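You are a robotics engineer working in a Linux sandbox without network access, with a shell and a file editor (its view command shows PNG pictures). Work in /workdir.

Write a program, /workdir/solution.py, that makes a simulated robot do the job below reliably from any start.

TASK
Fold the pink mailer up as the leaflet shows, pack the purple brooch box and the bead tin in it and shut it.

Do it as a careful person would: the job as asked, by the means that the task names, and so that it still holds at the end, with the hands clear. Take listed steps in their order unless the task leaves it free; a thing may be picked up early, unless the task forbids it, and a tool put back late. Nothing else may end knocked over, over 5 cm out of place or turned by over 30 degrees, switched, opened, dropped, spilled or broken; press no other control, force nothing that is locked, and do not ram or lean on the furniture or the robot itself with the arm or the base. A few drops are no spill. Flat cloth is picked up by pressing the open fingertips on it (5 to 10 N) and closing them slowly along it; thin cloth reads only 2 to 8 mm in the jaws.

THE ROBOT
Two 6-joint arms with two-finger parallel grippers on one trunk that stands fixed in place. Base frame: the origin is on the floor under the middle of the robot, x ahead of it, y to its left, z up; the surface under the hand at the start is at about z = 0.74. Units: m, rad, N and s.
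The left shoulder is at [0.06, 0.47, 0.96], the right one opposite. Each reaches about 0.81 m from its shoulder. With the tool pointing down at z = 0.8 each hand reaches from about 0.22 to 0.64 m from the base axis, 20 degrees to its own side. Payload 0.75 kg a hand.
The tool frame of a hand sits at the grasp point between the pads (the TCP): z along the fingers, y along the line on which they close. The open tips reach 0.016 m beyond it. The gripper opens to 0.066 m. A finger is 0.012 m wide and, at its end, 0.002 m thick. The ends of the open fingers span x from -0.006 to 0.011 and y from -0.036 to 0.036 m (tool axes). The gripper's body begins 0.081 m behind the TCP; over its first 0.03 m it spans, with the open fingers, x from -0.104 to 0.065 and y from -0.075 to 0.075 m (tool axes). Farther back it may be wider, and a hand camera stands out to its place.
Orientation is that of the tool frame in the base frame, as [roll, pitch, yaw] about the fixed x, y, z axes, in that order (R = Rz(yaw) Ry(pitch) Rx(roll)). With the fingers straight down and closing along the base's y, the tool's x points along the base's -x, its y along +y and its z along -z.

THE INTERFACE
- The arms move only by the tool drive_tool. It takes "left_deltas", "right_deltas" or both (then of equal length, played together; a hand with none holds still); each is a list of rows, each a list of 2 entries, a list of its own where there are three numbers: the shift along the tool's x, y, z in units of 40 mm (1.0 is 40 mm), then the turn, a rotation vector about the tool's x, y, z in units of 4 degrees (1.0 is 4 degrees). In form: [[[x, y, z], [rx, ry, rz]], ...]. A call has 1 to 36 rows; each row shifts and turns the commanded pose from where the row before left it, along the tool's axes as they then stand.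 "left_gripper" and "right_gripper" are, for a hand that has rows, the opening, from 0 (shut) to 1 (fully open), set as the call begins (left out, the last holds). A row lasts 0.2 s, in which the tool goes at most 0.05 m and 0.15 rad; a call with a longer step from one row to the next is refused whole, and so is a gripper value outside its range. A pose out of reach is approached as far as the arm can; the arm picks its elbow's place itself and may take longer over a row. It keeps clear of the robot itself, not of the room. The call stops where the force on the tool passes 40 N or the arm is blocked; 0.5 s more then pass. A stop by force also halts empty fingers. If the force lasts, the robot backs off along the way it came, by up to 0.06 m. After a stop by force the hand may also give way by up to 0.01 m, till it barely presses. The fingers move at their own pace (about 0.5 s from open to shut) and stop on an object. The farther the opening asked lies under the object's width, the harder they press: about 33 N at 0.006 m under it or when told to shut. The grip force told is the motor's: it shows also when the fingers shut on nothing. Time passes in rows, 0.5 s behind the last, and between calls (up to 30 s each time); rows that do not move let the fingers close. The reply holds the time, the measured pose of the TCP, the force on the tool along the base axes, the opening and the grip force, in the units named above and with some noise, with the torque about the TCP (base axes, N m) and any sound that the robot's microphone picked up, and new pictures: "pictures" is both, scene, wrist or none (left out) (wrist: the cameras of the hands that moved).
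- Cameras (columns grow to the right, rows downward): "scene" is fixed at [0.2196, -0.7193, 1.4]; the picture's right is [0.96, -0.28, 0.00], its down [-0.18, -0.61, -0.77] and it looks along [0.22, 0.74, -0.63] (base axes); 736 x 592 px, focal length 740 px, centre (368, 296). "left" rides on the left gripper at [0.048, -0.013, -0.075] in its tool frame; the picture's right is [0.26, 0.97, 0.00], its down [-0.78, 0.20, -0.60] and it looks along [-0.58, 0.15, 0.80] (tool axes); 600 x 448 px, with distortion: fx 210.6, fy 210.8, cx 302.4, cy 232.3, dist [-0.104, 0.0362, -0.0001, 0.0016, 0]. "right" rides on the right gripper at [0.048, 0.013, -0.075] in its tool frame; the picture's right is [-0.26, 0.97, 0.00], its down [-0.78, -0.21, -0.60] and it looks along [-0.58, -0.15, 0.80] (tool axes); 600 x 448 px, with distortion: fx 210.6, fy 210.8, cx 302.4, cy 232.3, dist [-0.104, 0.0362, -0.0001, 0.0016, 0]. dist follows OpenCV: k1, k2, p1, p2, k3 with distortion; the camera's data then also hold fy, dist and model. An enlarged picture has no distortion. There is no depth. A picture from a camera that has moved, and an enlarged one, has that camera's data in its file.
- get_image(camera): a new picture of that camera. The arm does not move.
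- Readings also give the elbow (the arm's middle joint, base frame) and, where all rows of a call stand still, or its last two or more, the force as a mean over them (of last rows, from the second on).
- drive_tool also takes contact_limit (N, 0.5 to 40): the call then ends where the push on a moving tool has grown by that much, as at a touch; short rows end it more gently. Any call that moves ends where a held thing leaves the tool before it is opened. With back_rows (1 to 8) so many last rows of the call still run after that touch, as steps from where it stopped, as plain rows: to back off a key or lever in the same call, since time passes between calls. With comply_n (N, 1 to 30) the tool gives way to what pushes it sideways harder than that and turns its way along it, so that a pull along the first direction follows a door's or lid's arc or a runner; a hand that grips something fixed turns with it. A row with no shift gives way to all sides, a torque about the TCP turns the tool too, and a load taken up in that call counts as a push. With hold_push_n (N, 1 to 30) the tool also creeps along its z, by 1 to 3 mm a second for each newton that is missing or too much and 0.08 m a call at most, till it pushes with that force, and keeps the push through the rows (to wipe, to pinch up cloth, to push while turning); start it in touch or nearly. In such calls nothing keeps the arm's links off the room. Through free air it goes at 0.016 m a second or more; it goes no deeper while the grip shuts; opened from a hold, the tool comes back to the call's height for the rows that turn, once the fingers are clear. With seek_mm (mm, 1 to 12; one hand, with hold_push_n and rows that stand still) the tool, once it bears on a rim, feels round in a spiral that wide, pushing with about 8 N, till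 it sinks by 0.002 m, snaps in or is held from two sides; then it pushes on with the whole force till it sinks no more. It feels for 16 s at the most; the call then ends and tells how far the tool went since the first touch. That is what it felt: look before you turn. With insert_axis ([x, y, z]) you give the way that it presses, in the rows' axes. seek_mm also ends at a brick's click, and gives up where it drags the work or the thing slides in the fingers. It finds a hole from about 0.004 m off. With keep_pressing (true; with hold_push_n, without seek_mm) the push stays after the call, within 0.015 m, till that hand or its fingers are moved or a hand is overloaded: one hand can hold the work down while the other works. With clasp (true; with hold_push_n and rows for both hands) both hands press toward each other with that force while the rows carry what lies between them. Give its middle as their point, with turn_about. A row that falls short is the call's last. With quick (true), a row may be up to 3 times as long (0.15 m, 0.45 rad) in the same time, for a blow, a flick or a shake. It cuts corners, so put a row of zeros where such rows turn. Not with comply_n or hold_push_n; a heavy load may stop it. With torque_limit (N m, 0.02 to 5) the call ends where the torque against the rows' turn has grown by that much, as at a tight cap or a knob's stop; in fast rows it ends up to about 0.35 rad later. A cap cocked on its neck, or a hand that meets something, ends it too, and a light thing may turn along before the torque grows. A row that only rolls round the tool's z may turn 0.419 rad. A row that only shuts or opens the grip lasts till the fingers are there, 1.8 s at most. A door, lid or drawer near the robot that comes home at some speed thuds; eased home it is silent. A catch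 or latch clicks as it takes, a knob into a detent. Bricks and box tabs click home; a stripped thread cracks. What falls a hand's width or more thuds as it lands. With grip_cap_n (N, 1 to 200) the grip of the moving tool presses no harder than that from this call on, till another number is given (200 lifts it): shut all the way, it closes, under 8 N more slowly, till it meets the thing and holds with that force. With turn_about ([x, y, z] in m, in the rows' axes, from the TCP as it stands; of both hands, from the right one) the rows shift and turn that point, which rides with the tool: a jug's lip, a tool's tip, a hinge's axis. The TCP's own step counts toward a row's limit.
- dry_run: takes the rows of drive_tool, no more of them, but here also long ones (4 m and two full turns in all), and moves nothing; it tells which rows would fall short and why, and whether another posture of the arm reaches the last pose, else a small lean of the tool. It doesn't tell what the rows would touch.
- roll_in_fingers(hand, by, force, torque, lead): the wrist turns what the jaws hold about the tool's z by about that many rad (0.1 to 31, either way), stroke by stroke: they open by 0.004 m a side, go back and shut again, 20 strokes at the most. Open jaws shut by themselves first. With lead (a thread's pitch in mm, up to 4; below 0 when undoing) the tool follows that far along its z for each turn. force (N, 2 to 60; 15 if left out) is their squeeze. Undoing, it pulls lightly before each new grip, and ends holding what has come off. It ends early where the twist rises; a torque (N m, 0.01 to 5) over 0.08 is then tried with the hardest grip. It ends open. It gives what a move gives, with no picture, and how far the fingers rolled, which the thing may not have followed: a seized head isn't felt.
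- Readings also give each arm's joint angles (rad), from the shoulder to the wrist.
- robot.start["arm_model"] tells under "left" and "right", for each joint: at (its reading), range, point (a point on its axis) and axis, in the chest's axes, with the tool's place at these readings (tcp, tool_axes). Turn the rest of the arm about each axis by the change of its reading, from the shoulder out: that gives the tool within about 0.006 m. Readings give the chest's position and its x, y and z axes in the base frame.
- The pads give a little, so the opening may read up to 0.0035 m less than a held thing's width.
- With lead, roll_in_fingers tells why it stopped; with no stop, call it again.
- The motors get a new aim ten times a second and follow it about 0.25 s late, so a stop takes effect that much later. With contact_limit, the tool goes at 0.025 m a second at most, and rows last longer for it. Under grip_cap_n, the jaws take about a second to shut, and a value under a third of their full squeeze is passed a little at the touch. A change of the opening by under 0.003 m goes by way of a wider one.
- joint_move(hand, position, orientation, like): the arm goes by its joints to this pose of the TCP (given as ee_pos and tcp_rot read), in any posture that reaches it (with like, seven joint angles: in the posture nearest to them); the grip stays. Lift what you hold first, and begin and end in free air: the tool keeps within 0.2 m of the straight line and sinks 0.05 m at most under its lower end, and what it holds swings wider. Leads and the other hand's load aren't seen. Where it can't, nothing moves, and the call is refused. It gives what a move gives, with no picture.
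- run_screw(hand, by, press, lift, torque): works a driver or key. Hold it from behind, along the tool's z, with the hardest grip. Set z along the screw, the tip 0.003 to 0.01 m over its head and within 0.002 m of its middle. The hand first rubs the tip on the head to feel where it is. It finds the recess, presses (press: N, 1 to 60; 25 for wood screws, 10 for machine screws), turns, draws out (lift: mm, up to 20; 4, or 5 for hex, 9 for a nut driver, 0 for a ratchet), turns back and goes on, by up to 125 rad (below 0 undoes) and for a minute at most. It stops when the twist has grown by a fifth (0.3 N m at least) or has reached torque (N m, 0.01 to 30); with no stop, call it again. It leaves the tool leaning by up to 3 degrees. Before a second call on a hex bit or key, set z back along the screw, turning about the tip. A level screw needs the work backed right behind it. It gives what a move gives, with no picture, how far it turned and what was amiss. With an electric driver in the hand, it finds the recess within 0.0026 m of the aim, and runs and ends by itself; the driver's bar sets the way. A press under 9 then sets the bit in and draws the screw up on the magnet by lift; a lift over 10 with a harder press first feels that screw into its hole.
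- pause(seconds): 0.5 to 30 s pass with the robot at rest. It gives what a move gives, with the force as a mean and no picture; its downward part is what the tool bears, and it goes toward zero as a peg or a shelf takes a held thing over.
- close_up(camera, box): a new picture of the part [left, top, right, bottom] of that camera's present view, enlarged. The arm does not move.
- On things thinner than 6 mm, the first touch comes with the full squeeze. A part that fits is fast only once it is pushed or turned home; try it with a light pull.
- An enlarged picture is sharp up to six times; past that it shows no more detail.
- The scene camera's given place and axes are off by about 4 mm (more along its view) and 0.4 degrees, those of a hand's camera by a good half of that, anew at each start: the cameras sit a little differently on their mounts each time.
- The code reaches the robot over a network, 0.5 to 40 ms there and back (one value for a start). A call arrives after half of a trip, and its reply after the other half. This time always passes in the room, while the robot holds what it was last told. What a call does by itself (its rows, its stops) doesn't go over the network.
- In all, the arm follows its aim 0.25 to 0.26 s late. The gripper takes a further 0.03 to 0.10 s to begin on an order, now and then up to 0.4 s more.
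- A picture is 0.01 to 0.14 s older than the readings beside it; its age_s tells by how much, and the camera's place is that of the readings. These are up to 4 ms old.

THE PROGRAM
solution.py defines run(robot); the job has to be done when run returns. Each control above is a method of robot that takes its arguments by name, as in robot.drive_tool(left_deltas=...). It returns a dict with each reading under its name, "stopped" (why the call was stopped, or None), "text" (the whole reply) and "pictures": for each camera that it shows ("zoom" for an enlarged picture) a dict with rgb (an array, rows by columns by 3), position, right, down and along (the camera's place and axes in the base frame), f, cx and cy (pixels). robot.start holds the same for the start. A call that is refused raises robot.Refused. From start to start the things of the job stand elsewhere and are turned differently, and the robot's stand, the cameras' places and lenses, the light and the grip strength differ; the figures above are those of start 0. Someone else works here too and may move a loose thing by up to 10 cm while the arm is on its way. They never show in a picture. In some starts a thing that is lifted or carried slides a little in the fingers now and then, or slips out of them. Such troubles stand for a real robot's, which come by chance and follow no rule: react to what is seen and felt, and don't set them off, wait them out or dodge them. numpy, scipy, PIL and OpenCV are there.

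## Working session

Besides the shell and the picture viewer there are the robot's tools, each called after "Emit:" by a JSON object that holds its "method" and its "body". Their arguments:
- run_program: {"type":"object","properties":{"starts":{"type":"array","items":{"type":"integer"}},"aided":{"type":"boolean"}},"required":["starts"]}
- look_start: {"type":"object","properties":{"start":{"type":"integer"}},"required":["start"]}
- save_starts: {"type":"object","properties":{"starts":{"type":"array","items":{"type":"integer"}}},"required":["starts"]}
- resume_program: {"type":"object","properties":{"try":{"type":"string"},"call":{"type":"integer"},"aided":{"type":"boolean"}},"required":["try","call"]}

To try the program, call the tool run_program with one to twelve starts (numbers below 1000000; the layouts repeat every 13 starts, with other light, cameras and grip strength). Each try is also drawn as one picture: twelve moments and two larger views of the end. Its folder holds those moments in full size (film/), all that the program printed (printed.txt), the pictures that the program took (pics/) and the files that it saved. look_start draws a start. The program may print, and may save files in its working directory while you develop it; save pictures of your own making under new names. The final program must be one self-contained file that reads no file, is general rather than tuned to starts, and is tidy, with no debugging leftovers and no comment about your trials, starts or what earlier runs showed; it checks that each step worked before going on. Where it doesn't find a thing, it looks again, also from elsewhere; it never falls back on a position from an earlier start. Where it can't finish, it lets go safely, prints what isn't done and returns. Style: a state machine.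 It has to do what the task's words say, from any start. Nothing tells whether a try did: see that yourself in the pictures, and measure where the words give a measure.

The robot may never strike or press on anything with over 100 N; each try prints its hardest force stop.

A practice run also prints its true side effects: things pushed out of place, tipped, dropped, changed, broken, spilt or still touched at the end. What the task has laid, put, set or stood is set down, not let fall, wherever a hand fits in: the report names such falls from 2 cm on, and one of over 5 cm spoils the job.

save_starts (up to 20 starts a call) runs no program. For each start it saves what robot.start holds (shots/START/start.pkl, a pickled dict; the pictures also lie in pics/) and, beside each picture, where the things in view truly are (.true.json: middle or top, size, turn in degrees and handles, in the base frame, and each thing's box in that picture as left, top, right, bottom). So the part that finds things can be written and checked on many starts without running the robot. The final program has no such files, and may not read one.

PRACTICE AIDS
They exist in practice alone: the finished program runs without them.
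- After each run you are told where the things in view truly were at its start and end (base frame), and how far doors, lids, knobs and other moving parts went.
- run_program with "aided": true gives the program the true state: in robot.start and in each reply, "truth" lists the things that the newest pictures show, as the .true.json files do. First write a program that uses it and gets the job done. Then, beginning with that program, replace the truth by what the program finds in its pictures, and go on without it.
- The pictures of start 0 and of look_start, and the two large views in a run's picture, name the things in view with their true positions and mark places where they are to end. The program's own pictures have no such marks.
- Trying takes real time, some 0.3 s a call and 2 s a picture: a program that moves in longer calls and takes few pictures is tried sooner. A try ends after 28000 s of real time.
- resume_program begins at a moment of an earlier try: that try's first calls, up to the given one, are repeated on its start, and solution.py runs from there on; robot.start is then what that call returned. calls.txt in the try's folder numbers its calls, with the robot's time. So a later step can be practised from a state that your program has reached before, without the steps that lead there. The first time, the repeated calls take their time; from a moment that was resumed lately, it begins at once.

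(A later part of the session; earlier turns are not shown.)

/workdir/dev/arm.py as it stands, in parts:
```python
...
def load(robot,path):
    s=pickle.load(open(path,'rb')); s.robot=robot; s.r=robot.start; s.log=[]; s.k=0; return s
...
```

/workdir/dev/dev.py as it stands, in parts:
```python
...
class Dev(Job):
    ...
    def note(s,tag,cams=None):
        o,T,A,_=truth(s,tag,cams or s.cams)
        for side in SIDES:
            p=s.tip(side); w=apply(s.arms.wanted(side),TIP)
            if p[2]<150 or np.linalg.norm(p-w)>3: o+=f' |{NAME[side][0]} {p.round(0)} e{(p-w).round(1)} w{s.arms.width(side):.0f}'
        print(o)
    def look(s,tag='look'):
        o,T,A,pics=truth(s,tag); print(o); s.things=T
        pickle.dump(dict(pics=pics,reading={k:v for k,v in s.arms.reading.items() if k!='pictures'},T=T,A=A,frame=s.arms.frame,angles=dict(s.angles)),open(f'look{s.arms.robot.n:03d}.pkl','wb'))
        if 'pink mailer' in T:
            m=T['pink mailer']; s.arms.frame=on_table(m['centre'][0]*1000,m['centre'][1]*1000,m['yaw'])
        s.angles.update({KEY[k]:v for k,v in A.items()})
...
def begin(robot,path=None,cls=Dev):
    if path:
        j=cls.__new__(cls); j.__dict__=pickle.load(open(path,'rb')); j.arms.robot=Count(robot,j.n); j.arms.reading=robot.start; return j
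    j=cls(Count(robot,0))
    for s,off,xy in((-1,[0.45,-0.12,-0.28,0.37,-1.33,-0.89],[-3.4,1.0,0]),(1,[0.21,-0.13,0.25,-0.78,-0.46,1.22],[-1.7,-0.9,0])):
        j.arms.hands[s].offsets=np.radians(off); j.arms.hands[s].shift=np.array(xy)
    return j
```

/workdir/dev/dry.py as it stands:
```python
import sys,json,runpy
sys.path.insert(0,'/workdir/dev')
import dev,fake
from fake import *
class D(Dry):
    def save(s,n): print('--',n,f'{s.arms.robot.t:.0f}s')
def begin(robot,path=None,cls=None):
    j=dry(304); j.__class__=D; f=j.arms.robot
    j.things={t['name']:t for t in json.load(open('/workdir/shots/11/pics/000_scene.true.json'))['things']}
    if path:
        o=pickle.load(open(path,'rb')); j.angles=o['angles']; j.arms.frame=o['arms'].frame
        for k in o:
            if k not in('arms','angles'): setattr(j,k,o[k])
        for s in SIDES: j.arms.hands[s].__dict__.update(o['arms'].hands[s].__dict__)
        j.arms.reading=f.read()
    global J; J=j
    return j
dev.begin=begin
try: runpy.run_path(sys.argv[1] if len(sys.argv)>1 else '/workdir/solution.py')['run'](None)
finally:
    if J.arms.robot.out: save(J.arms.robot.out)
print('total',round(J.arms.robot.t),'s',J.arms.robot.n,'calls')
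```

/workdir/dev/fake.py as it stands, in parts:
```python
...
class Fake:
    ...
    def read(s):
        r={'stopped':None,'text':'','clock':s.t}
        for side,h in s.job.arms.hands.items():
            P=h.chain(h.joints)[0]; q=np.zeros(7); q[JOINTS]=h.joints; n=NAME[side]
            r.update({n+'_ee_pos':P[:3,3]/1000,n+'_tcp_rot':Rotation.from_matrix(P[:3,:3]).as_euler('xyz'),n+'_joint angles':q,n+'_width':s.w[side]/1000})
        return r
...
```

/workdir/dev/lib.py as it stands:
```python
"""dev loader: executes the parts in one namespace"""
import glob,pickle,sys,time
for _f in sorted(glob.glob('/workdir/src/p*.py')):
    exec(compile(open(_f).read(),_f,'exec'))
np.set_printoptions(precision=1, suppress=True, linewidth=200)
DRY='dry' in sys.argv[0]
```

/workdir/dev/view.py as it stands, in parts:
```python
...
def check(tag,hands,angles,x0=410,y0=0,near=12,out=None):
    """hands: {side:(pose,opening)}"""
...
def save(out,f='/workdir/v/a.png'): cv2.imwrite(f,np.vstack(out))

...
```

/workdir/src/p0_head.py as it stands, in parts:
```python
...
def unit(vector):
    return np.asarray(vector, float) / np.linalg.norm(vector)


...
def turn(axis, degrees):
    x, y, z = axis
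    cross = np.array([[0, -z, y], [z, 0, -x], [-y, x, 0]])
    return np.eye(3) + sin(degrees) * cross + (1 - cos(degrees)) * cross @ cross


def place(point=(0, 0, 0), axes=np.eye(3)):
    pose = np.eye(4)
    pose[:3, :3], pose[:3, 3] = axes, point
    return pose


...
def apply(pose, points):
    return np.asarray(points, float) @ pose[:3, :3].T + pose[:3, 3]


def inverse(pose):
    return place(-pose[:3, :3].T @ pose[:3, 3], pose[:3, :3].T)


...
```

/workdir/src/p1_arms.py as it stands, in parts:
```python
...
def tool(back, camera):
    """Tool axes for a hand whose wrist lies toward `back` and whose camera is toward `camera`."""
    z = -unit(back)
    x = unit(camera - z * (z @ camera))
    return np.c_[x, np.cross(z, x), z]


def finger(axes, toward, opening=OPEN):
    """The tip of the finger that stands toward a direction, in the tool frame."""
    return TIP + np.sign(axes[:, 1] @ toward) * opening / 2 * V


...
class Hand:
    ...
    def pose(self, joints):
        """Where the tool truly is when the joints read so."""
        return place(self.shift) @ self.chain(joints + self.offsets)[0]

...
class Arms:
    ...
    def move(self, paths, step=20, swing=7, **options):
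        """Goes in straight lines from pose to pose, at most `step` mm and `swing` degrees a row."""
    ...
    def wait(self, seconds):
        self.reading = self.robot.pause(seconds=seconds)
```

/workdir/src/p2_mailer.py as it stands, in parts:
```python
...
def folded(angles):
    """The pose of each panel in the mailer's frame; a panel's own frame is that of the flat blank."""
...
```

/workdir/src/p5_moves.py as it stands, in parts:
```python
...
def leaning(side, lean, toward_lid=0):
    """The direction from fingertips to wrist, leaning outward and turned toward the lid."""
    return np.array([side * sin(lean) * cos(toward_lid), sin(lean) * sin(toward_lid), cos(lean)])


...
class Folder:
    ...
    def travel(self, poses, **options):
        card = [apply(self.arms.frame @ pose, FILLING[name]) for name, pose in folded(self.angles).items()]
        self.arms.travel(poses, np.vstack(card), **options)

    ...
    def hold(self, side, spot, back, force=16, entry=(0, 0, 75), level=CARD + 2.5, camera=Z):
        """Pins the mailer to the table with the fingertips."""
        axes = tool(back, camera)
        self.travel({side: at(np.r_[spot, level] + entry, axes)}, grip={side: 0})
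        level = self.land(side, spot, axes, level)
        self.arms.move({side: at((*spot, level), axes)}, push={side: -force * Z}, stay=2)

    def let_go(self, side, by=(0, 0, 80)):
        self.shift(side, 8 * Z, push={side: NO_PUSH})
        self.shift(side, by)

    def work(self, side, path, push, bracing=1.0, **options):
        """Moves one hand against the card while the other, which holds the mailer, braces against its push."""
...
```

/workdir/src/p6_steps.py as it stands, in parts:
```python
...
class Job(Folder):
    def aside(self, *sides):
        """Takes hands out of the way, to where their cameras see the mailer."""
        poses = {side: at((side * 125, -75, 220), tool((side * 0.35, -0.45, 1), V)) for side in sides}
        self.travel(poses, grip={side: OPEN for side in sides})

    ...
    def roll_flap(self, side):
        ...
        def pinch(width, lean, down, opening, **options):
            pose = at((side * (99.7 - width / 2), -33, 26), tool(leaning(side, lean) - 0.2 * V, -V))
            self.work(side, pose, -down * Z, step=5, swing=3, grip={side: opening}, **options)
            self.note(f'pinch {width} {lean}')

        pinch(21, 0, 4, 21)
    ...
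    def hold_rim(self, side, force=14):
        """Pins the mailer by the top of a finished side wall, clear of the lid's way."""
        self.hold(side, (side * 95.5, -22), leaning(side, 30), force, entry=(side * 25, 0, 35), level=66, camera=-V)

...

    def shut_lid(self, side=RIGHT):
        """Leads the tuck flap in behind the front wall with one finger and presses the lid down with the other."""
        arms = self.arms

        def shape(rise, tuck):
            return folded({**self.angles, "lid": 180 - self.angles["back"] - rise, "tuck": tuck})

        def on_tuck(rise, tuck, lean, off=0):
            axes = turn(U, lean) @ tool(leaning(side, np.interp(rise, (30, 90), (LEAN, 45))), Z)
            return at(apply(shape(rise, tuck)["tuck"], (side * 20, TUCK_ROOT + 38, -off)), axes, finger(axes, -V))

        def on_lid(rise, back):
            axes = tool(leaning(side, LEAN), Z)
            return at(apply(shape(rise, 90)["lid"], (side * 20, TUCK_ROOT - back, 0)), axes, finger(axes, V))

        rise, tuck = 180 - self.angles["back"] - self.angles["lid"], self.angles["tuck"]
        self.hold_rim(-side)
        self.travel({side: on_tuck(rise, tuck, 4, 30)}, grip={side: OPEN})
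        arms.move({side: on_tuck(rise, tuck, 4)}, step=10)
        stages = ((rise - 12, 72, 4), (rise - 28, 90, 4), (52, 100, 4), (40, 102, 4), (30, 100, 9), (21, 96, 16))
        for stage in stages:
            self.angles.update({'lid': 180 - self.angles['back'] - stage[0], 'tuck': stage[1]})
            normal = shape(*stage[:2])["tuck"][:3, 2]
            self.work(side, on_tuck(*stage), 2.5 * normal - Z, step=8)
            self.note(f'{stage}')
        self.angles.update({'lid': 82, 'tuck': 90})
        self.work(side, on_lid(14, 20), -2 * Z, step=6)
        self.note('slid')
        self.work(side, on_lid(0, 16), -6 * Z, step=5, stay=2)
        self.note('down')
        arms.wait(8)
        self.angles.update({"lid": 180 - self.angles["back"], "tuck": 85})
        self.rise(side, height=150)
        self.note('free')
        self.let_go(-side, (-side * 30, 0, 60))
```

Emit:
{"method": "resume_program", "body": {"try": "049_start11", "call": 341, "aided": true}}

```text
start 11: the program crashed; ended at 837 s after 164 calls; force stops 1, the hardest at 40 N; side effects: order box flap is still touched; order box left roll is still touched; picture: runs/050_start11/film.png
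truly, at the start (base frame, m): pink mailer middle [0.304, 0.0, 0.741], turned -88.0 degrees; purple brooch box middle [0.402, 0.331, 0.749], turned -103.0 degrees; pink mailer inside top [0.308, 0.001, 0.743], turned -88.0 degrees; bead tin middle [0.474, -0.226, 0.748], turned 56.0 degrees; pink mailer right outer wall middle [0.31, -0.128, 0.741], turned to 0.0 degrees (shut 90.0, open 0.0); pink mailer right wall top middle [0.311, -0.162, 0.741], turned to 0.0 degrees (shut 90.0, open 0.0); pink mailer right back ear middle [0.4, -0.118, 0.741], turned to 0.0 degrees (shut 90.0, open 0.0); pink mailer right inner wall middle [0.313, -0.196, 0.741], turned to 0.0 degrees (shut 90.0, open 0.0); pink mailer right front ear middle [0.219, -0.126, 0.741], turned to -0.0 degrees (shut 90.0, open 0.0); pink mailer left back ear middle [0.39, 0.126, 0.741], turned to 0.0 degrees (shut 90.0, open 0.0); pink mailer left inner wall middle [0.296, 0.196, 0.741], turned to 0.0 degrees (shut 90.0, open 0.0); pink mailer left wall top middle [0.297, 0.163, 0.741], turned to 0.0 degrees (shut 90.0, open 0.0); pink mailer back wall middle [0.397, 0.004, 0.741], turned to -0.0 degrees (shut 90.0, open 0.0); pink mailer left outer wall middle [0.299, 0.129, 0.741], turned to 0.0 degrees (shut 90.0, open 0.0); pink mailer right lid wing middle [0.493, -0.101, 0.741], turned to 0.0 degrees (shut 90.0, open 0.0); pink mailer front wall middle [0.213, -0.004, 0.741], turned to 0.0 degrees (shut 90.0, open 0.0)
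truly, at the end (base frame, m): pink mailer middle [0.384, 0.003, 0.741], turned -93.0 degrees; purple brooch box middle [0.384, 0.036, 0.752], turned -2.0 degrees; pink mailer inside top [0.388, 0.003, 0.743], turned -93.0 degrees; bead tin middle [0.381, -0.029, 0.751], turned -3.0 degrees; pink mailer left wall top middle [0.389, 0.098, 0.803], turned to 81.2 degrees (shut 90.0, open 0.0); pink mailer left front ear middle [0.352, 0.1, 0.773], turned to 89.5 degrees (shut 90.0, open 0.0); pink mailer left outer wall middle [0.389, 0.101, 0.772], turned to 89.7 degrees (shut 90.0, open 0.0); pink mailer left inner wall middle [0.388, 0.094, 0.774], turned to 98.0 degrees (shut 90.0, open 0.0); pink mailer tuck flap middle [0.39, 0.003, 0.928], turned to 56.8 degrees (shut 90.0, open 0.0); pink mailer left lid wing middle [0.412, 0.088, 0.856], turned to 90.9 degrees (shut 90.0, open 0.0); pink mailer lid middle [0.43, 0.001, 0.861], turned to 12.4 degrees (shut 90.0, open 0.0); pink mailer right lid wing middle [0.404, -0.085, 0.857], turned to 90.6 degrees (shut 90.0, open 0.0); pink mailer front wall middle [0.32, 0.006, 0.772], turned to 84.6 degrees (shut 90.0, open 0.0); pink mailer back wall middle [0.445, 0.0, 0.772], turned to 91.3 degrees (shut 90.0, open 0.0); pink mailer right wall top middle [0.38, -0.092, 0.803], turned to 82.8 degrees (shut 90.0, open 0.0); pink mailer right back ear middle [0.413, -0.094, 0.77], turned to 89.6 degrees (shut 90.0, open 0.0)
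truly, parts that move: pink mailer right outer wall turns from 90 (shut) to 0 (open) degrees: 0 at the start, 0 to 90.8 on the way, 89.5 at the end; pink mailer right wall top turns from 90 (shut) to 0 (open) degrees: 0 at the start, 0 to 89.3 on the way, 82.8 at the end; pink mailer right back ear turns from 90 (shut) to 0 (open) degrees: 0 at the start, 0 to 95.4 on the way, 89.6 at the end; pink mailer right inner wall turns from 90 (shut) to 0 (open) degrees: 0 at the start, -0.1 to 110 on the way, 96.2 at the end; pink mailer right front ear turns from 90 (shut) to 0 (open) degrees: -0 at the start, -0 to 95.4 on the way, 89.5 at the end; pink mailer left back ear turns from 90 (shut) to 0 (open) degrees: 0 at the start, 0 to 89.6 on the way, 89.6 at the end; pink mailer left inner wall turns from 90 (shut) to 0 (open) degrees: 0 at the start, 0 to 98 on the way, 98 at the end; pink mailer left wall top turns from 90 (shut) to 0 (open) degrees: 0 at the start, 0 to 81.4 on the way, 81.2 at the end
 rwt=83 tf=50
bead tin [0.062, 0.046, 0.017] 0.0
[479 796s] picked: M=384,3,-93 bw=84 fw=85 lbe=90 lfe=90 liw=98 llw=91 low=90 lwt=81 rlw=91 rwt=83 tf=50 |r [424.  28.   5.] e[-2.4 -1.4 -1.1] w44
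[485 806s] set: M=384,3,-93 bw=84 fw=85 lfe=90 liw=98 low=90 lwt=81 rbe=90 rfe=90 riw=96 rlw=91 row=90 rwt=83 |r [34. -8.  9.] e[1.  2.1 0.7] w44
[491 810s] look: M=384,3,-93 fw=85 lfe=90 liw=98 llw=91 low=90 lwt=81 rfe=90 riw=96 rlw=91 row=90 rwt=83 tf=50
SAVED d call 491
[500 833s] (np.float64(84.93923396580611), 72, 4): M=384,3,-93 bw=91 fw=85 l=10 lbe=90 lfe=90 liw=98 llw=91 low=90 lwt=81 rlw=91 rwt=83 tf=59 |l [-95. -23.  65.] e[ 0.1 -0.8 -0.3] w0
[502 834s] (np.float64(68.93923396580611), 90, 4): M=384,3,-93 bw=91 fw=85 l=14 lbe=90 lfe=90 liw=98 llw=91 low=90 lwt=81 rlw=91 rwt=83 tf=56 |l [-96. -23.  65.] e[-0.3 -0.8 -0.3] w0 |r [ 27.  48. 191.] e[ 6.6 25.7 27.3] w64
[504 836s] (52, 100, 4): M=384,3,-93 bw=91 fw=85 l=14 lbe=90 lfe=90 liw=98 llw=91 low=90 lwt=81 rlw=91 rwt=83 tf=56 |l [-96. -23.  65.] e[-0.6 -0.8 -0.6] w0 |r [ 28.  47. 191.] e[ 7.7 46.1 59.8] w64
[505] STOPPED stopped in row 2 (right hand): the force on the tool passed its limit at 40 N (the reading
Traceback (most recent call last):
  File "solution.py", line 22, in run
    j.shut_lid(); j.aside(*SIDES); j.look(); j.save('e')
    ~~~~~~~~~~^^
  File "/workdir/src/p6_steps.py", line 329, in shut_lid
    self.work(side, on_tuck(*stage), 2.5 * normal - Z, step=8)
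    ~~~~~~~~~^^^^^^^^^^^^^^^^^^^^^^^^^^^^^^^^^^^^^^^^^^^^^^^^^
  File "/workdir/src/p5_moves.py", line 62, in work
    return arms.move({side: path, -side: held}, push={side: push, -side: brace}, **options)
           ~~~~~~~~~^^^^^^^^^^^^^^^^^^^^^^^^^^^^^^^^^^^^^^^^^^^^^^^^^^^^^^^^^^^^^^^^^^^^^^^
  File "/workdir/src/p1_arms.py", line 183, in move
    self.play({side: track[1:] for side, track in tracks.items()}, **options)
    ~~~~~~~~~^^^^^^^^^^^^^^^^^^^^^^^^^^^^^^^^^^^^^^^^^^^^^^^^^^^^^^^^^^^^^^^^
  File "/workdir/src/p1_arms.py", line 226, in play
    raise (Slip if "left the tool" in self.reading["stopped"] else Trouble)(self.reading["stopped"])
lib.Trouble: stopped in row 2 (right hand): the force on the tool passed its limit at 40 N (the readings are from after the stop); the commanded pose is now the measured one
```

```bash
cd /workdir; head -22 runs/050_start11/printed.txt | cut -c1-230; python3 - <<'E'
import cv2,numpy as np
ims=[cv2.resize(cv2.imread(f'runs/050_start11/s{n}.jpg')[130:460,250:600],None,fx=1.7,fy=1.7) for n in (500,504)]
cv2.imwrite('v/a.png',np.hstack(ims))
E
```

```text
[348] STOPPED stopped in row 1 (right hand): the held thing left the tool; the commanded pose is now the
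[352] STOPPED stopped in row 5 (right hand): the held thing left the tool; the commanded pose is now the
[354 574s] pinch 21 0: M=417,8,-88 bw=85 fw=85 lbe=90 lfe=90 liw=98 low=90 lwt=81 rbe=89 rfe=89 riw=75 row=89 rwt=89 |l [-28. -18.   5.] e[-3.9  0.4 -0.2] w0 |r [ 90. -34.  24.] e[ 0.8 -1.3 -2.2] w22
[356 576s] pinch 10 8: M=417,8,-88 bw=85 fw=85 lbe=90 lfe=90 liw=98 low=90 lwt=81 rbe=90 rfe=90 riw=110 row=90 rwt=70 |l [-28. -18.   5.] e[-3.8  0.3 -0.3] w0 |r [ 95. -34.  25.] e[ 0.  -1.4 -0.7] w10
   [357]>> heard: click, click
[358 578s] pinch 10 -5: M=416,7,-89 bw=85 fw=85 lbe=90 lfe=90 liw=98 low=90 lwt=81 rbe=90 rfe=90 riw=101 row=90 rwt=80 |l [-27. -18.   5.] e[-3.  -0.5 -0.4] w0 |r [ 96. -36.  24.] e[ 1.5 -3.4 -1.6] w9
[360 579s] pinch 10 0: M=416,7,-89 bw=85 fw=85 lbe=90 lfe=90 liw=98 low=90 lwt=81 rbe=90 rfe=90 riw=100 row=90 rwt=79 |l [-27. -18.   5.] e[-3.  -0.5 -0.3] w0 |r [ 94. -31.  29.] e[-1.   1.7  3.3] w26
[367 586s] seated 66.6: M=416,7,-89 bw=85 fw=85 lbe=90 lfe=90 liw=98 low=90 lwt=81 rbe=90 rfe=90 riw=96 row=90 rwt=84 |l [-27. -19.   5.] e[-2.9 -0.6 -0.1] w0 |r [ 95. -13.  67.] e[ 3.3 -1.2  0.9] w0
[375 598s] look: M=416,7,-89 fw=85 lfe=90 liw=98 llw=4 low=90 lwt=81 rfe=90 riw=96 row=90 rwt=84
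SAVED a call 375
[385 616s] look: M=383,0,-90 fw=85 lfe=90 liw=98 llw=4 low=90 lwt=81 rfe=90 riw=96 row=90 rwt=83
SAVED b call 385
[397 642s] look: M=384,3,-93 fw=85 lfe=90 liw=98 llw=49 low=90 lwt=81 rfe=90 riw=96 rlw=46 row=90 rwt=83
[408 663s] pinched: M=384,3,-93 bw=84 fw=85 l=-4 lbe=90 llw=159 lwt=81 rbe=90 rfe=90 riw=96 row=90 rwt=83 |l [-54.  71. 135.] e[ 0.3 -0.2 -1.2] w17 |r [ 25. -10.   4.] e[ 3.4  2.  -0.1] w0
[418 681s] look: M=383,2,-93 fw=85 lfe=90 liw=98 llw=91 low=90 lwt=81 rfe=90 riw=96 rlw=46 row=90 rwt=83
[429 703s] pinched: M=383,2,-93 bw=84 fw=85 lbe=90 lfe=90 liw=98 low=90 lwt=81 rbe=90 rlw=163 rwt=83 |l [-25. -11.   4.] e[-2.7  0.8 -0.3] w0 |r [ 52.  69. 135.] e[-1.5 -2.3 -0.8] w15
[439 721s] look: M=383,3,-93 fw=85 lfe=90 liw=98 llw=91 low=90 lwt=81 rfe=90 riw=96 rlw=91 row=90 rwt=83
[457 758s] look: M=384,3,-92 fw=85 lfe=90 liw=98 llw=91 low=90 lwt=81 rfe=90 riw=96 rlw=91 row=90 rwt=83 tf=50
SAVED c call 457
purple brooch box [0.075, 0.054, 0.018] -103.0
[462 769s] picked: M=384,3,-92 bw=84 fw=85 lbe=90 lfe=90 low=90 rbe=90 rfe=90 riw=96 rlw=91 row=90 rwt=83 tf=50 |l [-333.    5.    6.] e[ 1.  -2.8  0. ] w52
[469 785s] set: M=384,2,-92 bw=84 fw=85 lbe=90 lfe=90 liw=98 llw=91 low=90 lwt=81 rfe=90 riw=96 row=90 rwt=83 |l [-32.  -9.   8.] e[-2.9  1.5 -0.1] w52 |r [127. -80. 221.] e[ 3.3 -1.6  1. ] w66
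```

View /workdir/v/a.png

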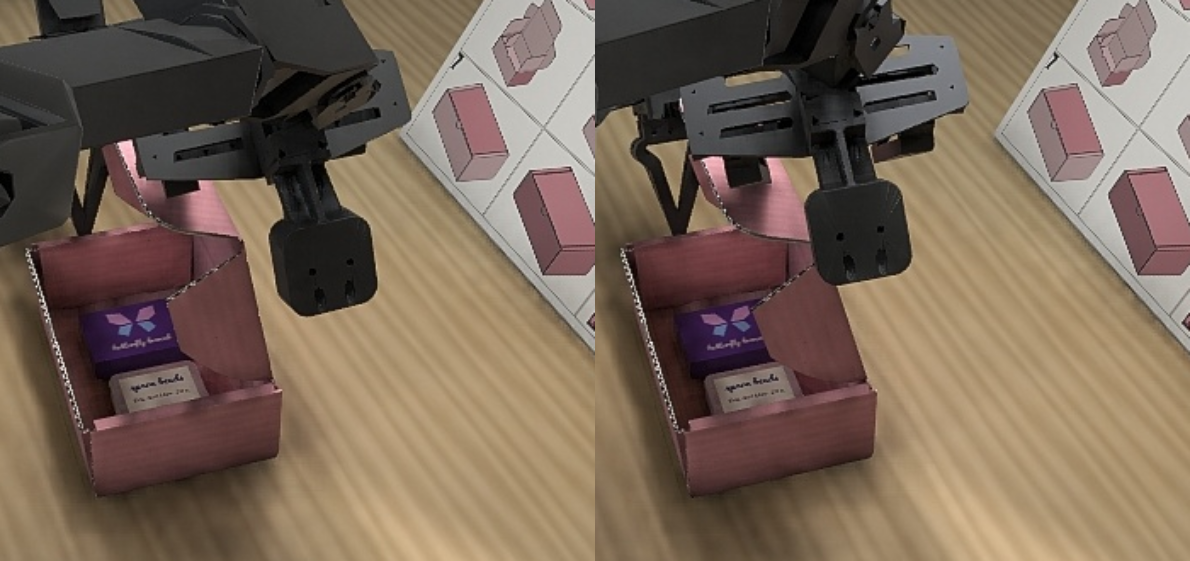

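```bash
cd /workdir; tail -9 runs/050_start11/log.txt; cat > dev/c9.py <<'E'
from view import *
import re
o=pickle.load(open('/workdir/runs/050_start11/d.pkl','rb')); A=dict(o['angles']); A.update(back=91,lid=14,tuck=56); a=o['arms']
L=[l for l in open('/workdir/runs/050_start11/log.txt') if l.startswith('503')][0]
Q=[np.radians([float(x) for x in m.split()]) for m in re.findall(r'q\[([^\]]*)\]',L)]
out=[]
check('x',{s:(inverse(a.frame)@a.hands[s].pose(q),w) for s,q,w in zip(SIDES,Q,(0,64))},A,384,0,near=12,out=out); save(out)
E
cd dev; python3 c9.py; ls ../runs/050_start11/film
```

```text
494 819s l p[369 111 77] F[-4 3 8] q[ 39 28 105 43 37 4] w0.0 | r p[ 297 -124 236] F[4 7 0] q[ 62 -2 114 -19 43 -101] w65.8
495 820s l p[369 112 76] F[-3 3 18] q[ 39 28 105 43 37 5] w0.0 | r p[ 297 -124 236] F[ 4 6 -1] q[ 62 -2 114 -19 43 -101] w65.8
496 828s l p[369 112 76] F[-1 1 18] q[ 39 28 105 43 37 5] w0.0 | r p[456 -39 287] F[-13 -9 -4] q[39 27 67 29 60 77] w65.8
497 830s l p[369 112 76] F[-2 0 18] q[ 39 28 105 43 37 5] w0.0 | r p[495 -37 244] F[2 1 4] q[ 35 34 66 42 54 108] w65.8
498 831s l p[369 112 76] F[-1 2 19] q[ 39 28 105 43 37 5] w0.0 | r p[475 -35 226] F[14 10 0] q[ 36 31 74 44 49 104] w65.8
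499 833s l p[369 111 76] F[-2 2 19] q[ 39 28 105 43 37 5] w0.0 | r p[437 -32 205] F[12 8 0] q[ 40 28 83 43 44 106] w65.7
501 834s l p[369 112 76] F[ 1 2 19] q[ 39 28 105 43 37 2] w0.0 | r p[430 -36 203] F[14 8 12] q[ 43 26 85 32 41 119] w64.4
503 836s l p[369 112 76] F[ 3 0 17] q[ 39 28 105 43 37 2] w0.0 | r p[428 -36 204] F[ -6 -17 32] q[ 45 26 83 20 43 132] w64.3
505 837s l p[368 112 76] F[0 1 2] q[ 39 28 105 43 37 2] w0.0 | r p[432 -36 205] F[8 5 3] q[ 45 26 82 18 43 133] w65.4
x | left q=[41, 27, 107, 44, 33, 4] reach=406 | finger/Lwing=11 finger/Lfront ear=9 finger/Louter=4 finger/Ltop=3 finger/Linner=4 rail/tuck=-0 maxx=482 | right q=[44, 26, 83, 21, 44, 128] reach=492 | finger/tuck=-1 maxx=486 | hands 102 rail/finger
00_510s.png
01_569s.png
02_578s.png
03_586s.png
04_617s.png
05_663s.png
06_721s.png
07_769s.png
08_790s.png
09_806s.png
10_834s.png
11_837s.png
```

View /workdir/runs/050_start11/film.png

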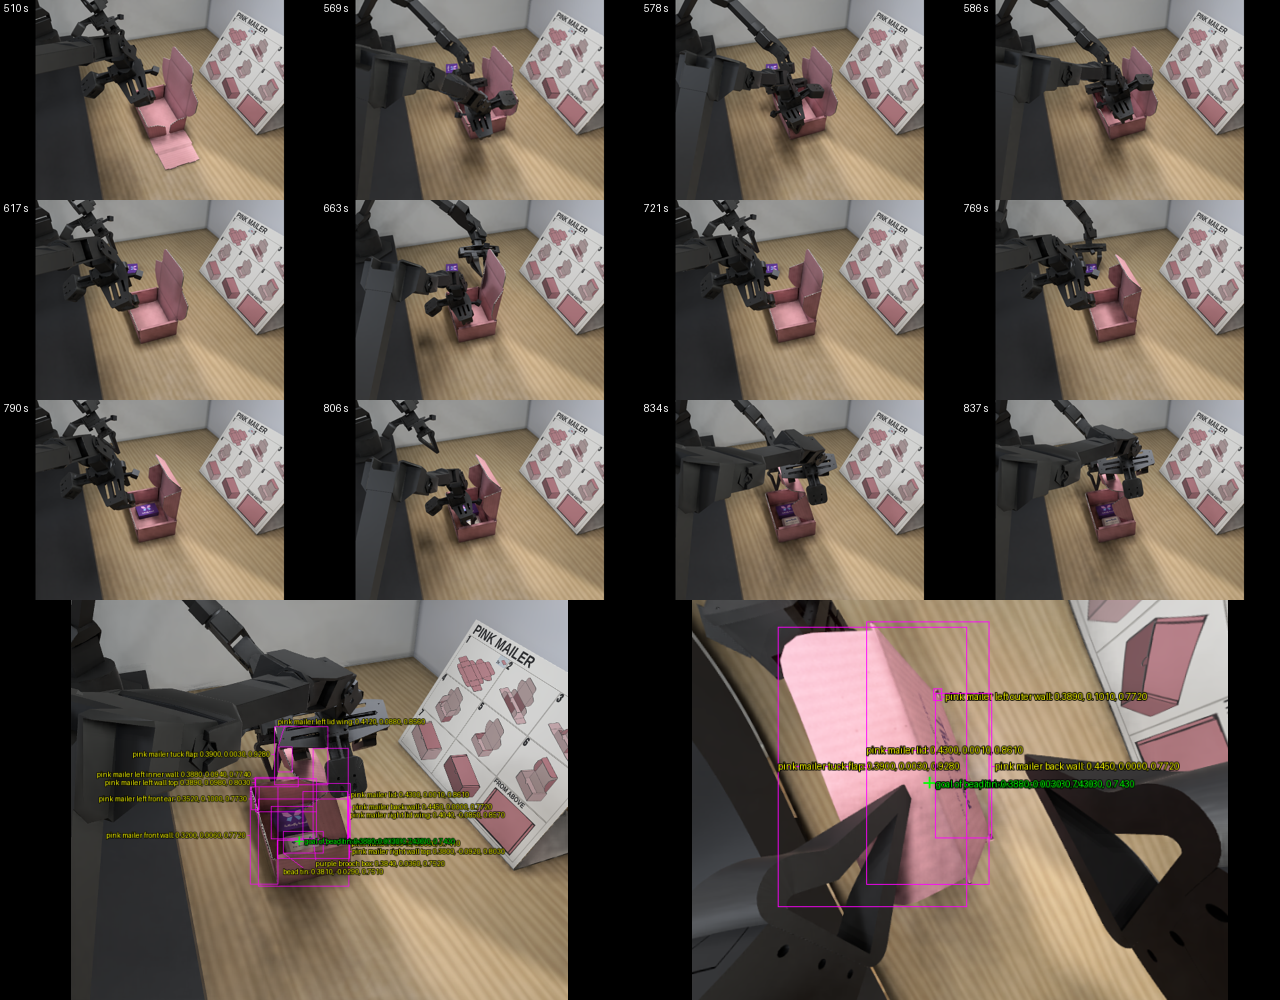

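```bash
cd /workdir; python3 - <<'E'
p='src/p6_steps.py'; s=open(p).read()
s=s.replace("self.hold(side, (side * 95.5, -22), leaning(side, 30), force, entry=(side * 25, 0, 35), level=66, camera=-V)","self.hold(side, (side * 94.5, -22), leaning(side, 48), force, entry=(side * 25, 0, 35), level=66, camera=-V)")
s=s.replace("            self.note(f'pinch {width} {lean}')\n","").replace("self.note(f'{stage}')","self.note(f'{stage[0]:.0f}')")
open(p,'w').write(s)
E
cat > solution.py <<'E'
import sys
sys.path.insert(0,'/workdir/dev')
from dev import *
def run(robot):
    j=begin(robot,'/workdir/runs/050_start11/d.pkl'); j.cams=('scene',)
    j.shut_lid(); j.aside(*SIDES); j.look(); j.arms.wait(20); j.look(); j.save('e')
E
python3 dev/dry.py | cut -c1-250 | sed 's/Lfinger\/[A-Za-z ]*=[0-9]//g'
```

```text
8s shut_lid:321>hold_rim:260  Lfinger/Ltop=-0  
9s shut_lid:321>hold_rim:260    
20s shut_lid:323 Rfinger/tuck=-1
22s shut_lid:328>work:62     Rfinger/tuck=-1
24s shut_lid:328>work:62     Rfinger/tuck=-1
25s shut_lid:328>work:62     Rfinger/tuck=-0
26s shut_lid:328>work:62      Rfinger/tuck=-0 Rfinger/lid=6
27s shut_lid:328>work:62      Rfinger/tuck=-0 Rfinger/lid=2
29s shut_lid:328>work:62      Rfinger/tuck=-0 Rfinger/lid=-0
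30s shut_lid:331>work:62      Rfinger/lid=-1 Rfinger/tuck=6
32s shut_lid:333>work:62      Rfinger/lid=-1
-- e 72s
total 72 s 22 calls
```

Emit:
{"method": "resume_program", "body": {"try": "050_start11", "call": 491, "aided": true}}

```text
start 11: the program ran to its end; ended at 885 s after 37 calls; force stops 0; side effects: none; picture: runs/051_start11/film.png
truly, at the start (base frame, m): pink mailer middle [0.304, 0.0, 0.741], turned -88.0 degrees; purple brooch box middle [0.402, 0.331, 0.749], turned -103.0 degrees; pink mailer inside top [0.308, 0.001, 0.743], turned -88.0 degrees; bead tin middle [0.474, -0.226, 0.748], turned 56.0 degrees; pink mailer right outer wall middle [0.31, -0.128, 0.741], turned to 0.0 degrees (shut 90.0, open 0.0); pink mailer right wall top middle [0.311, -0.162, 0.741], turned to 0.0 degrees (shut 90.0, open 0.0); pink mailer right back ear middle [0.4, -0.118, 0.741], turned to 0.0 degrees (shut 90.0, open 0.0); pink mailer right inner wall middle [0.313, -0.196, 0.741], turned to 0.0 degrees (shut 90.0, open 0.0); pink mailer right front ear middle [0.219, -0.126, 0.741], turned to -0.0 degrees (shut 90.0, open 0.0); pink mailer left back ear middle [0.39, 0.126, 0.741], turned to 0.0 degrees (shut 90.0, open 0.0); pink mailer left inner wall middle [0.296, 0.196, 0.741], turned to 0.0 degrees (shut 90.0, open 0.0); pink mailer left wall top middle [0.297, 0.163, 0.741], turned to 0.0 degrees (shut 90.0, open 0.0); pink mailer back wall middle [0.397, 0.004, 0.741], turned to -0.0 degrees (shut 90.0, open 0.0); pink mailer left outer wall middle [0.299, 0.129, 0.741], turned to 0.0 degrees (shut 90.0, open 0.0); pink mailer right lid wing middle [0.493, -0.101, 0.741], turned to 0.0 degrees (shut 90.0, open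 0.0); pink mailer front wall middle [0.213, -0.004, 0.741], turned to 0.0 degrees (shut 90.0, open 0.0)
truly, at the end (base frame, m): pink mailer middle [0.288, -0.005, 0.741], turned -83.0 degrees; purple brooch box middle [0.282, 0.031, 0.752], turned 4.0 degrees; pink mailer inside top [0.292, -0.005, 0.743], turned -83.0 degrees; bead tin middle [0.279, -0.034, 0.751], turned 2.0 degrees; pink mailer right lid wing middle [0.323, -0.096, 0.856], turned to 71.5 degrees (shut 90.0, open 0.0); pink mailer tuck flap middle [0.291, -0.005, 0.928], turned to 53.2 degrees (shut 90.0, open 0.0); pink mailer left lid wing middle [0.299, 0.083, 0.855], turned to 90.6 degrees (shut 90.0, open 0.0); pink mailer lid middle [0.332, 0.0, 0.86], turned to 14.0 degrees (shut 90.0, open 0.0); pink mailer right wall top middle [0.3, -0.1, 0.803], turned to 82.9 degrees (shut 90.0, open 0.0); pink mailer left wall top middle [0.276, 0.089, 0.803], turned to 81.9 degrees (shut 90.0, open 0.0); pink mailer right outer wall middle [0.3, -0.103, 0.772], turned to 89.6 degrees (shut 90.0, open 0.0); pink mailer right front ear middle [0.263, -0.105, 0.773], turned to 89.5 degrees (shut 90.0, open 0.0); pink mailer left outer wall middle [0.276, 0.092, 0.772], turned to 89.6 degrees (shut 90.0, open 0.0); pink mailer left inner wall middle [0.277, 0.085, 0.773], turned to 97.4 degrees (shut 90.0, open 0.0); pink mailer left front ear middle [0.239, 0.084, 0.773], turned to 89.5 degrees (shut 90.0, open 0.0); pink mailer front wall middle [0.224, -0.014, 0.772], turned to 84.6 degrees (shut 90.0, open 0.0)
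truly, parts that move: pink mailer right outer wall turns from 90 (shut) to 0 (open) degrees: 0 at the start, 0 to 90.8 on the way, 89.6 at the end; pink mailer right wall top turns from 90 (shut) to 0 (open) degrees: 0 at the start, 0 to 89.3 on the way, 82.9 at the end; pink mailer right back ear turns from 90 (shut) to 0 (open) degrees: 0 at the start, 0 to 0 on the way, 0 at the end; pink mailer right inner wall turns from 90 (shut) to 0 (open) degrees: 0 at the start, 0 to 110 on the way, 96.4 at the end; pink mailer right front ear turns from 90 (shut) to 0 (open) degrees: -0 at the start, -0 to 95.4 on the way, 89.5 at the end; pink mailer left back ear turns from 90 (shut) to 0 (open) degrees: 0 at the start, 0 to 90 on the way, 89.6 at the end; pink mailer left inner wall turns from 90 (shut) to 0 (open) degrees: 0 at the start, 0 to 98 on the way, 97.4 at the end; pink mailer left wall top turns from 90 (shut) to 0 (open) degrees: 0 at the start, 0 to 81.9 on the way, 81.9 at the end
[500 833s] 85: M=384,3,-93 bw=91 fw=85 l=10 lbe=90 lfe=90 liw=98 llw=91 low=90 lwt=81 rlw=91 rwt=83 tf=59 |l [-93. -21.  66.] e[ 1.8  0.6 -0.2] w0
[502 834s] 69: M=384,3,-93 bw=91 fw=85 l=26 lbe=90 lfe=90 liw=98 llw=91 low=90 lwt=81 rlw=91 rwt=83 tf=80 |l [-93. -21.  66.] e[ 1.5  0.6 -0.3] w0 |r [ 23.  25. 171.] e[3.2 2.7 8.1] w66
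[504 836s] 52: M=385,3,-93 bw=91 fw=85 l=15 lbe=90 lfe=90 liw=98 llw=91 low=90 lwt=81 riw=96 rlw=91 rwt=83 tf=53 |l [-93. -21.  66.] e[ 1.8  0.5 -0.2] w0 |r [ 27.  10. 129.] e[ 7.1  9.1 -1.9] w66
[506 838s] 40: M=384,3,-93 bw=91 fw=85 l=22 lbe=90 lfe=90 liw=98 llw=91 low=90 lwt=82 riw=96 rlw=91 rwt=83 tf=53 |l [-94. -22.  66.] e[ 0.7  0.1 -0.2] w0 |r [ 27.   7. 112.] e[ 7.  16.   4.2] w66
[508 839s] 30: M=384,3,-93 bw=91 fw=85 l=26 lbe=90 lfe=90 liw=98 llw=91 low=90 lwt=82 riw=96 rlw=91 rwt=83 tf=56 |l [-94. -22.  66.] e[ 0.7  0.1 -0.2] w0 |r [ 26.   5. 104.] e[ 6.3 21.8 11.8] w66
[510 840s] 21: M=384,3,-93 bw=91 fw=85 l=33 lbe=90 lfe=90 liw=98 llw=91 low=90 lwt=82 riw=96 rlw=91 row=90 rwt=83 tf=57 |l [-94. -22.  66.] e[ 0.7  0.1 -0.2] w0 |r [26.  1. 96.] e[ 6.  23.5 18.7] w66
[512 842s] slid: M=367,-2,-100 bw=91 fw=85 l=18 lbe=90 lfe=90 liw=98 llw=91 low=90 lwt=82 riw=96 rlw=91 rwt=83 tf=58 |l [-90. -26.  66.] e[ 4.4 -4.3 -0.3] w0 |r [ 35. -10. 110.] e[14.9 50.2 22.4] w66
[514 844s] down: M=367,-2,-100 bw=91 fw=85 l=17 lbe=90 lfe=90 liw=98 llw=91 low=90 lwt=82 riw=96 rlw=91 rwt=83 tf=68 |l [-90. -26.  65.] e[ 4.2 -4.  -0.5] w0 |r [ 33.  -7. 104.] e[12.7 60.7 40.7] w66
[517 854s] free: M=316,-3,-127 tilt16 bw=82 fw=94 l=16 lbe=90 lfe=90 liw=97 llw=91 low=90 lwt=82 riw=96 rlw=57 row=90 rwt=83 tf=54 |l [-95. -22.  64.] e[-0.3  0.  -1.9] w0 |r [ 26. -57. 151.] e[ 6.  11.1  0.6] w66
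[524 864s] look: M=288,-5,-83 bw=91 fw=85 l=14 lbe=90 lfe=90 liw=97 llw=91 low=90 lwt=82 rfe=90 riw=96 rlw=72 row=90 rwt=83 tf=53
[528 885s] look: M=288,-5,-83 fw=85 l=14 lfe=90 liw=97 llw=91 low=90 lwt=82 rfe=90 rlw=72 row=90 rwt=83 tf=53
SAVED e call 528
```

```bash
cd /workdir; python3 - <<'E'
p='src/p6_steps.py'; s=open(p).read()
s=s[:s.index("    def shut_lid")].replace("LEAN=14\n","")+'''    def shut_lid(self, side=RIGHT):
        """Pinches the corner of lid and tuck flap, leads the flap in behind the front wall and presses the lid down."""
        arms = self.arms

        def contacts(rise, tuck, back):
            self.angles.update({"back": back, "lid": 180 - back - rise, "tuck": tuck})
            poses = folded(self.angles)
            return apply(poses["lid"], (side * 20, TUCK_ROOT - 35, 0)), apply(poses["tuck"], (side * 20, TUCK_ROOT + 36, 0))

        def pinching(rise, tuck, back=87):
            on_lid, on_tuck = contacts(rise, tuck, back)
            outward, lean = unit(np.cross(U, on_lid - on_tuck)), np.interp(rise, (35, 80), (10, 54))
            axes = tool(outward * cos(lean) + side * U * sin(lean), outward * sin(lean) - side * U * cos(lean))
            return at((on_lid + on_tuck) / 2, axes), min(OPEN, np.linalg.norm(on_lid - on_tuck)), outward

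        def pressing(rise, tilt):
            axes = turn(U, tilt) @ tool(leaning(side, 10), Z)
            return at(contacts(rise, 90, 87)[0], axes, finger(axes, V, width))

        rise = 180 - self.angles["back"] - self.angles["lid"]
        self.hold_rim(-side)
        pose, width, outward = pinching(rise, self.angles["tuck"], self.angles["back"])
        self.travel({side: place(30 * outward + 25 * side * U) @ pose}, grip={side: OPEN})
        arms.move({side: place(5 * outward) @ pose}, step=10)
        for stage in (min(rise, 82), 58), (70, 66), (58, 76), (47, 87), (38, 97), (32, 105), (26, 105), (20, 100):
            pose, width, outward = pinching(*stage)
            self.work(side, pose, -2.5 * outward, step=8, swing=5, grip={side: width})
            self.note(f'{stage[0]:.0f}')
        self.work(side, [pressing(17, 20), pressing(14, -8)], -3 * Z, step=6, swing=5)
        self.note('turned')
        self.work(side, pressing(0, -8), -7 * Z, step=5, stay=2)
        self.note('down')
        arms.wait(8)
        self.rise(side, height=130)
        self.note('free')
        self.let_go(-side, (-side * 30, 0, 60))
'''
open(p,'w').write(s)
E
python3 dev/dry.py | cut -c1-250 | sed 's/Lfinger\/[A-Za-z ]*=[0-9]//g'
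```

```text
8s shut_lid:324>hold_rim:259  Lfinger/Ltop=-0  
9s shut_lid:324>hold_rim:259    
17s shut_lid:326>travel:28 R elbow=33
23s shut_lid:327 Rfinger/lid=0 Rfinger/tuck=1
25s shut_lid:330>work:62     Rfinger/lid=-1 Rfinger/tuck=-1
26s shut_lid:330>work:62     Rfinger/lid=-1 Rfinger/tuck=-1
28s shut_lid:330>work:62     Rfinger/lid=-1 Rfinger/tuck=-1
29s shut_lid:330>work:62      Rfinger/tuck=-0 Rfinger/lid=-0
30s shut_lid:330>work:62      Rfinger/tuck=-0 Rfinger/lid=-0
31s shut_lid:330>work:62      Rfinger/lid=-0 Rfinger/tuck=-0Traceback (most recent call last):
  File "/workdir/dev/dry.py", line 19, in <module>
    try: runpy.run_path(sys.argv[1] if len(sys.argv)>1 else '/workdir/solution.py')['run'](None)
         ~~~~~~~~~~~~~~~~~~~~~~~~~~~~~~~~~~~~~~~~~~~~~~~~~~~~~~~~~~~~~~~~~~~~~~~~~~~~~~~~~^^^^^^
  File "/workdir/solution.py", line 6, in run
    j.shut_lid(); j.aside(*SIDES); j.look(); j.arms.wait(20); j.look(); j.save('e')
    ~~~~~~~~~~^^
  File "/workdir/src/p6_steps.py", line 330, in shut_lid
    self.work(side, pose, -2.5 * outward, step=8, swing=5, grip={side: width})
    ~~~~~~~~~^^^^^^^^^^^^^^^^^^^^^^^^^^^^^^^^^^^^^^^^^^^^^^^^^^^^^^^^^^^^^^^^^
  File "/workdir/src/p5_moves.py", line 62, in work
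    return arms.move({side: path, -side: held}, push={side: push, -side: brace}, **options)
           ~~~~~~~~~^^^^^^^^^^^^^^^^^^^^^^^^^^^^^^^^^^^^^^^^^^^^^^^^^^^^^^^^^^^^^^^^^^^^^^^
  File "/workdir/src/p1_arms.py", line 182, in move
    tracks[side].append(self.hands[side].solve(pose, tracks[side][-1]))
                        ~~~~~~~~~~~~~~~~~~~~~~^^^^^^^^^^^^^^^^^^^^^^^^
  File "/workdir/src/p1_arms.py", line 90, in solve
    raise Trouble(f"the {self.name} arm cannot take the joint angles {np.degrees(joints).round()}")
lib.Trouble: the right arm cannot take the joint angles [ 65.  33.  90. -32.  42. 176.]
```

```bash
cd /workdir; python3 - <<'E'
p='src/p6_steps.py'; s=open(p).read()
s=s.replace("outward * sin(lean) - side * U * cos(lean))","side * U)").replace("tool(leaning(side, 10), Z)","tool(leaning(side, 10), side * U)")
open(p,'w').write(s)
E
python3 dev/dry.py 2>&1| cut -c1-250 | sed 's/Lfinger\/[A-Za-z ]*=[0-9]//g' | tail -16
```

```text
8s shut_lid:324>hold_rim:259  Lfinger/Ltop=-0  
9s shut_lid:324>hold_rim:259    
16s shut_lid:326>travel:28 R elbow=29 R limit=6
18s shut_lid:327 R elbow=41 Rfinger/lid=0 Rfinger/tuck=1
20s shut_lid:330>work:62     Rfinger/lid=-1 Rfinger/tuck=-1
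21s shut_lid:330>work:62     Rfinger/lid=-1 Rfinger/tuck=-1
22s shut_lid:330>work:62     Rfinger/lid=-1 Rfinger/tuck=-1
24s shut_lid:330>work:62      Rfinger/tuck=-0 Rfinger/lid=-0
25s shut_lid:330>work:62      Rfinger/tuck=-0 Rfinger/lid=-0
26s shut_lid:330>work:62      Rfinger/lid=-0 Rfinger/tuck=-0
27s shut_lid:330>work:62      Rfinger/lid=-0 Rfinger/tuck=-0
28s shut_lid:330>work:62      Rfinger/lid=-0 Rfinger/tuck=-1
30s shut_lid:332>work:62      Rfinger/lid=-0 Rfinger/tuck=-0
32s shut_lid:334>work:62       Rfinger/lid=-0 Rfinger/front=7
-- e 69s
total 69 s 22 calls
```

```bash
cd /workdir; sed -i 's/place(30 \* outward + 25 \* side \* U)/place(18 * outward + 40 * side * U)/' src/p6_steps.py; python3 dev/dry.py 2>&1| cut -c1-250 | sed 's/Lfinger\/[A-Za-z ]*=[0-9]//g' | head -5
```

```text
8s shut_lid:324>hold_rim:259  Lfinger/Ltop=-0  
9s shut_lid:324>hold_rim:259    
15s shut_lid:326>travel:28 Rfinger/tuck=-1 Rfinger/Rwing=-1 Rroot/tuck=-1 Rfinger/lid=-1 Rroot/lid=0 Rroot/Rwing=4
16s shut_lid:327 Rfinger/lid=0 Rfinger/tuck=1
18s shut_lid:330>work:62     Rfinger/lid=-1 Rfinger/tuck=-1
```

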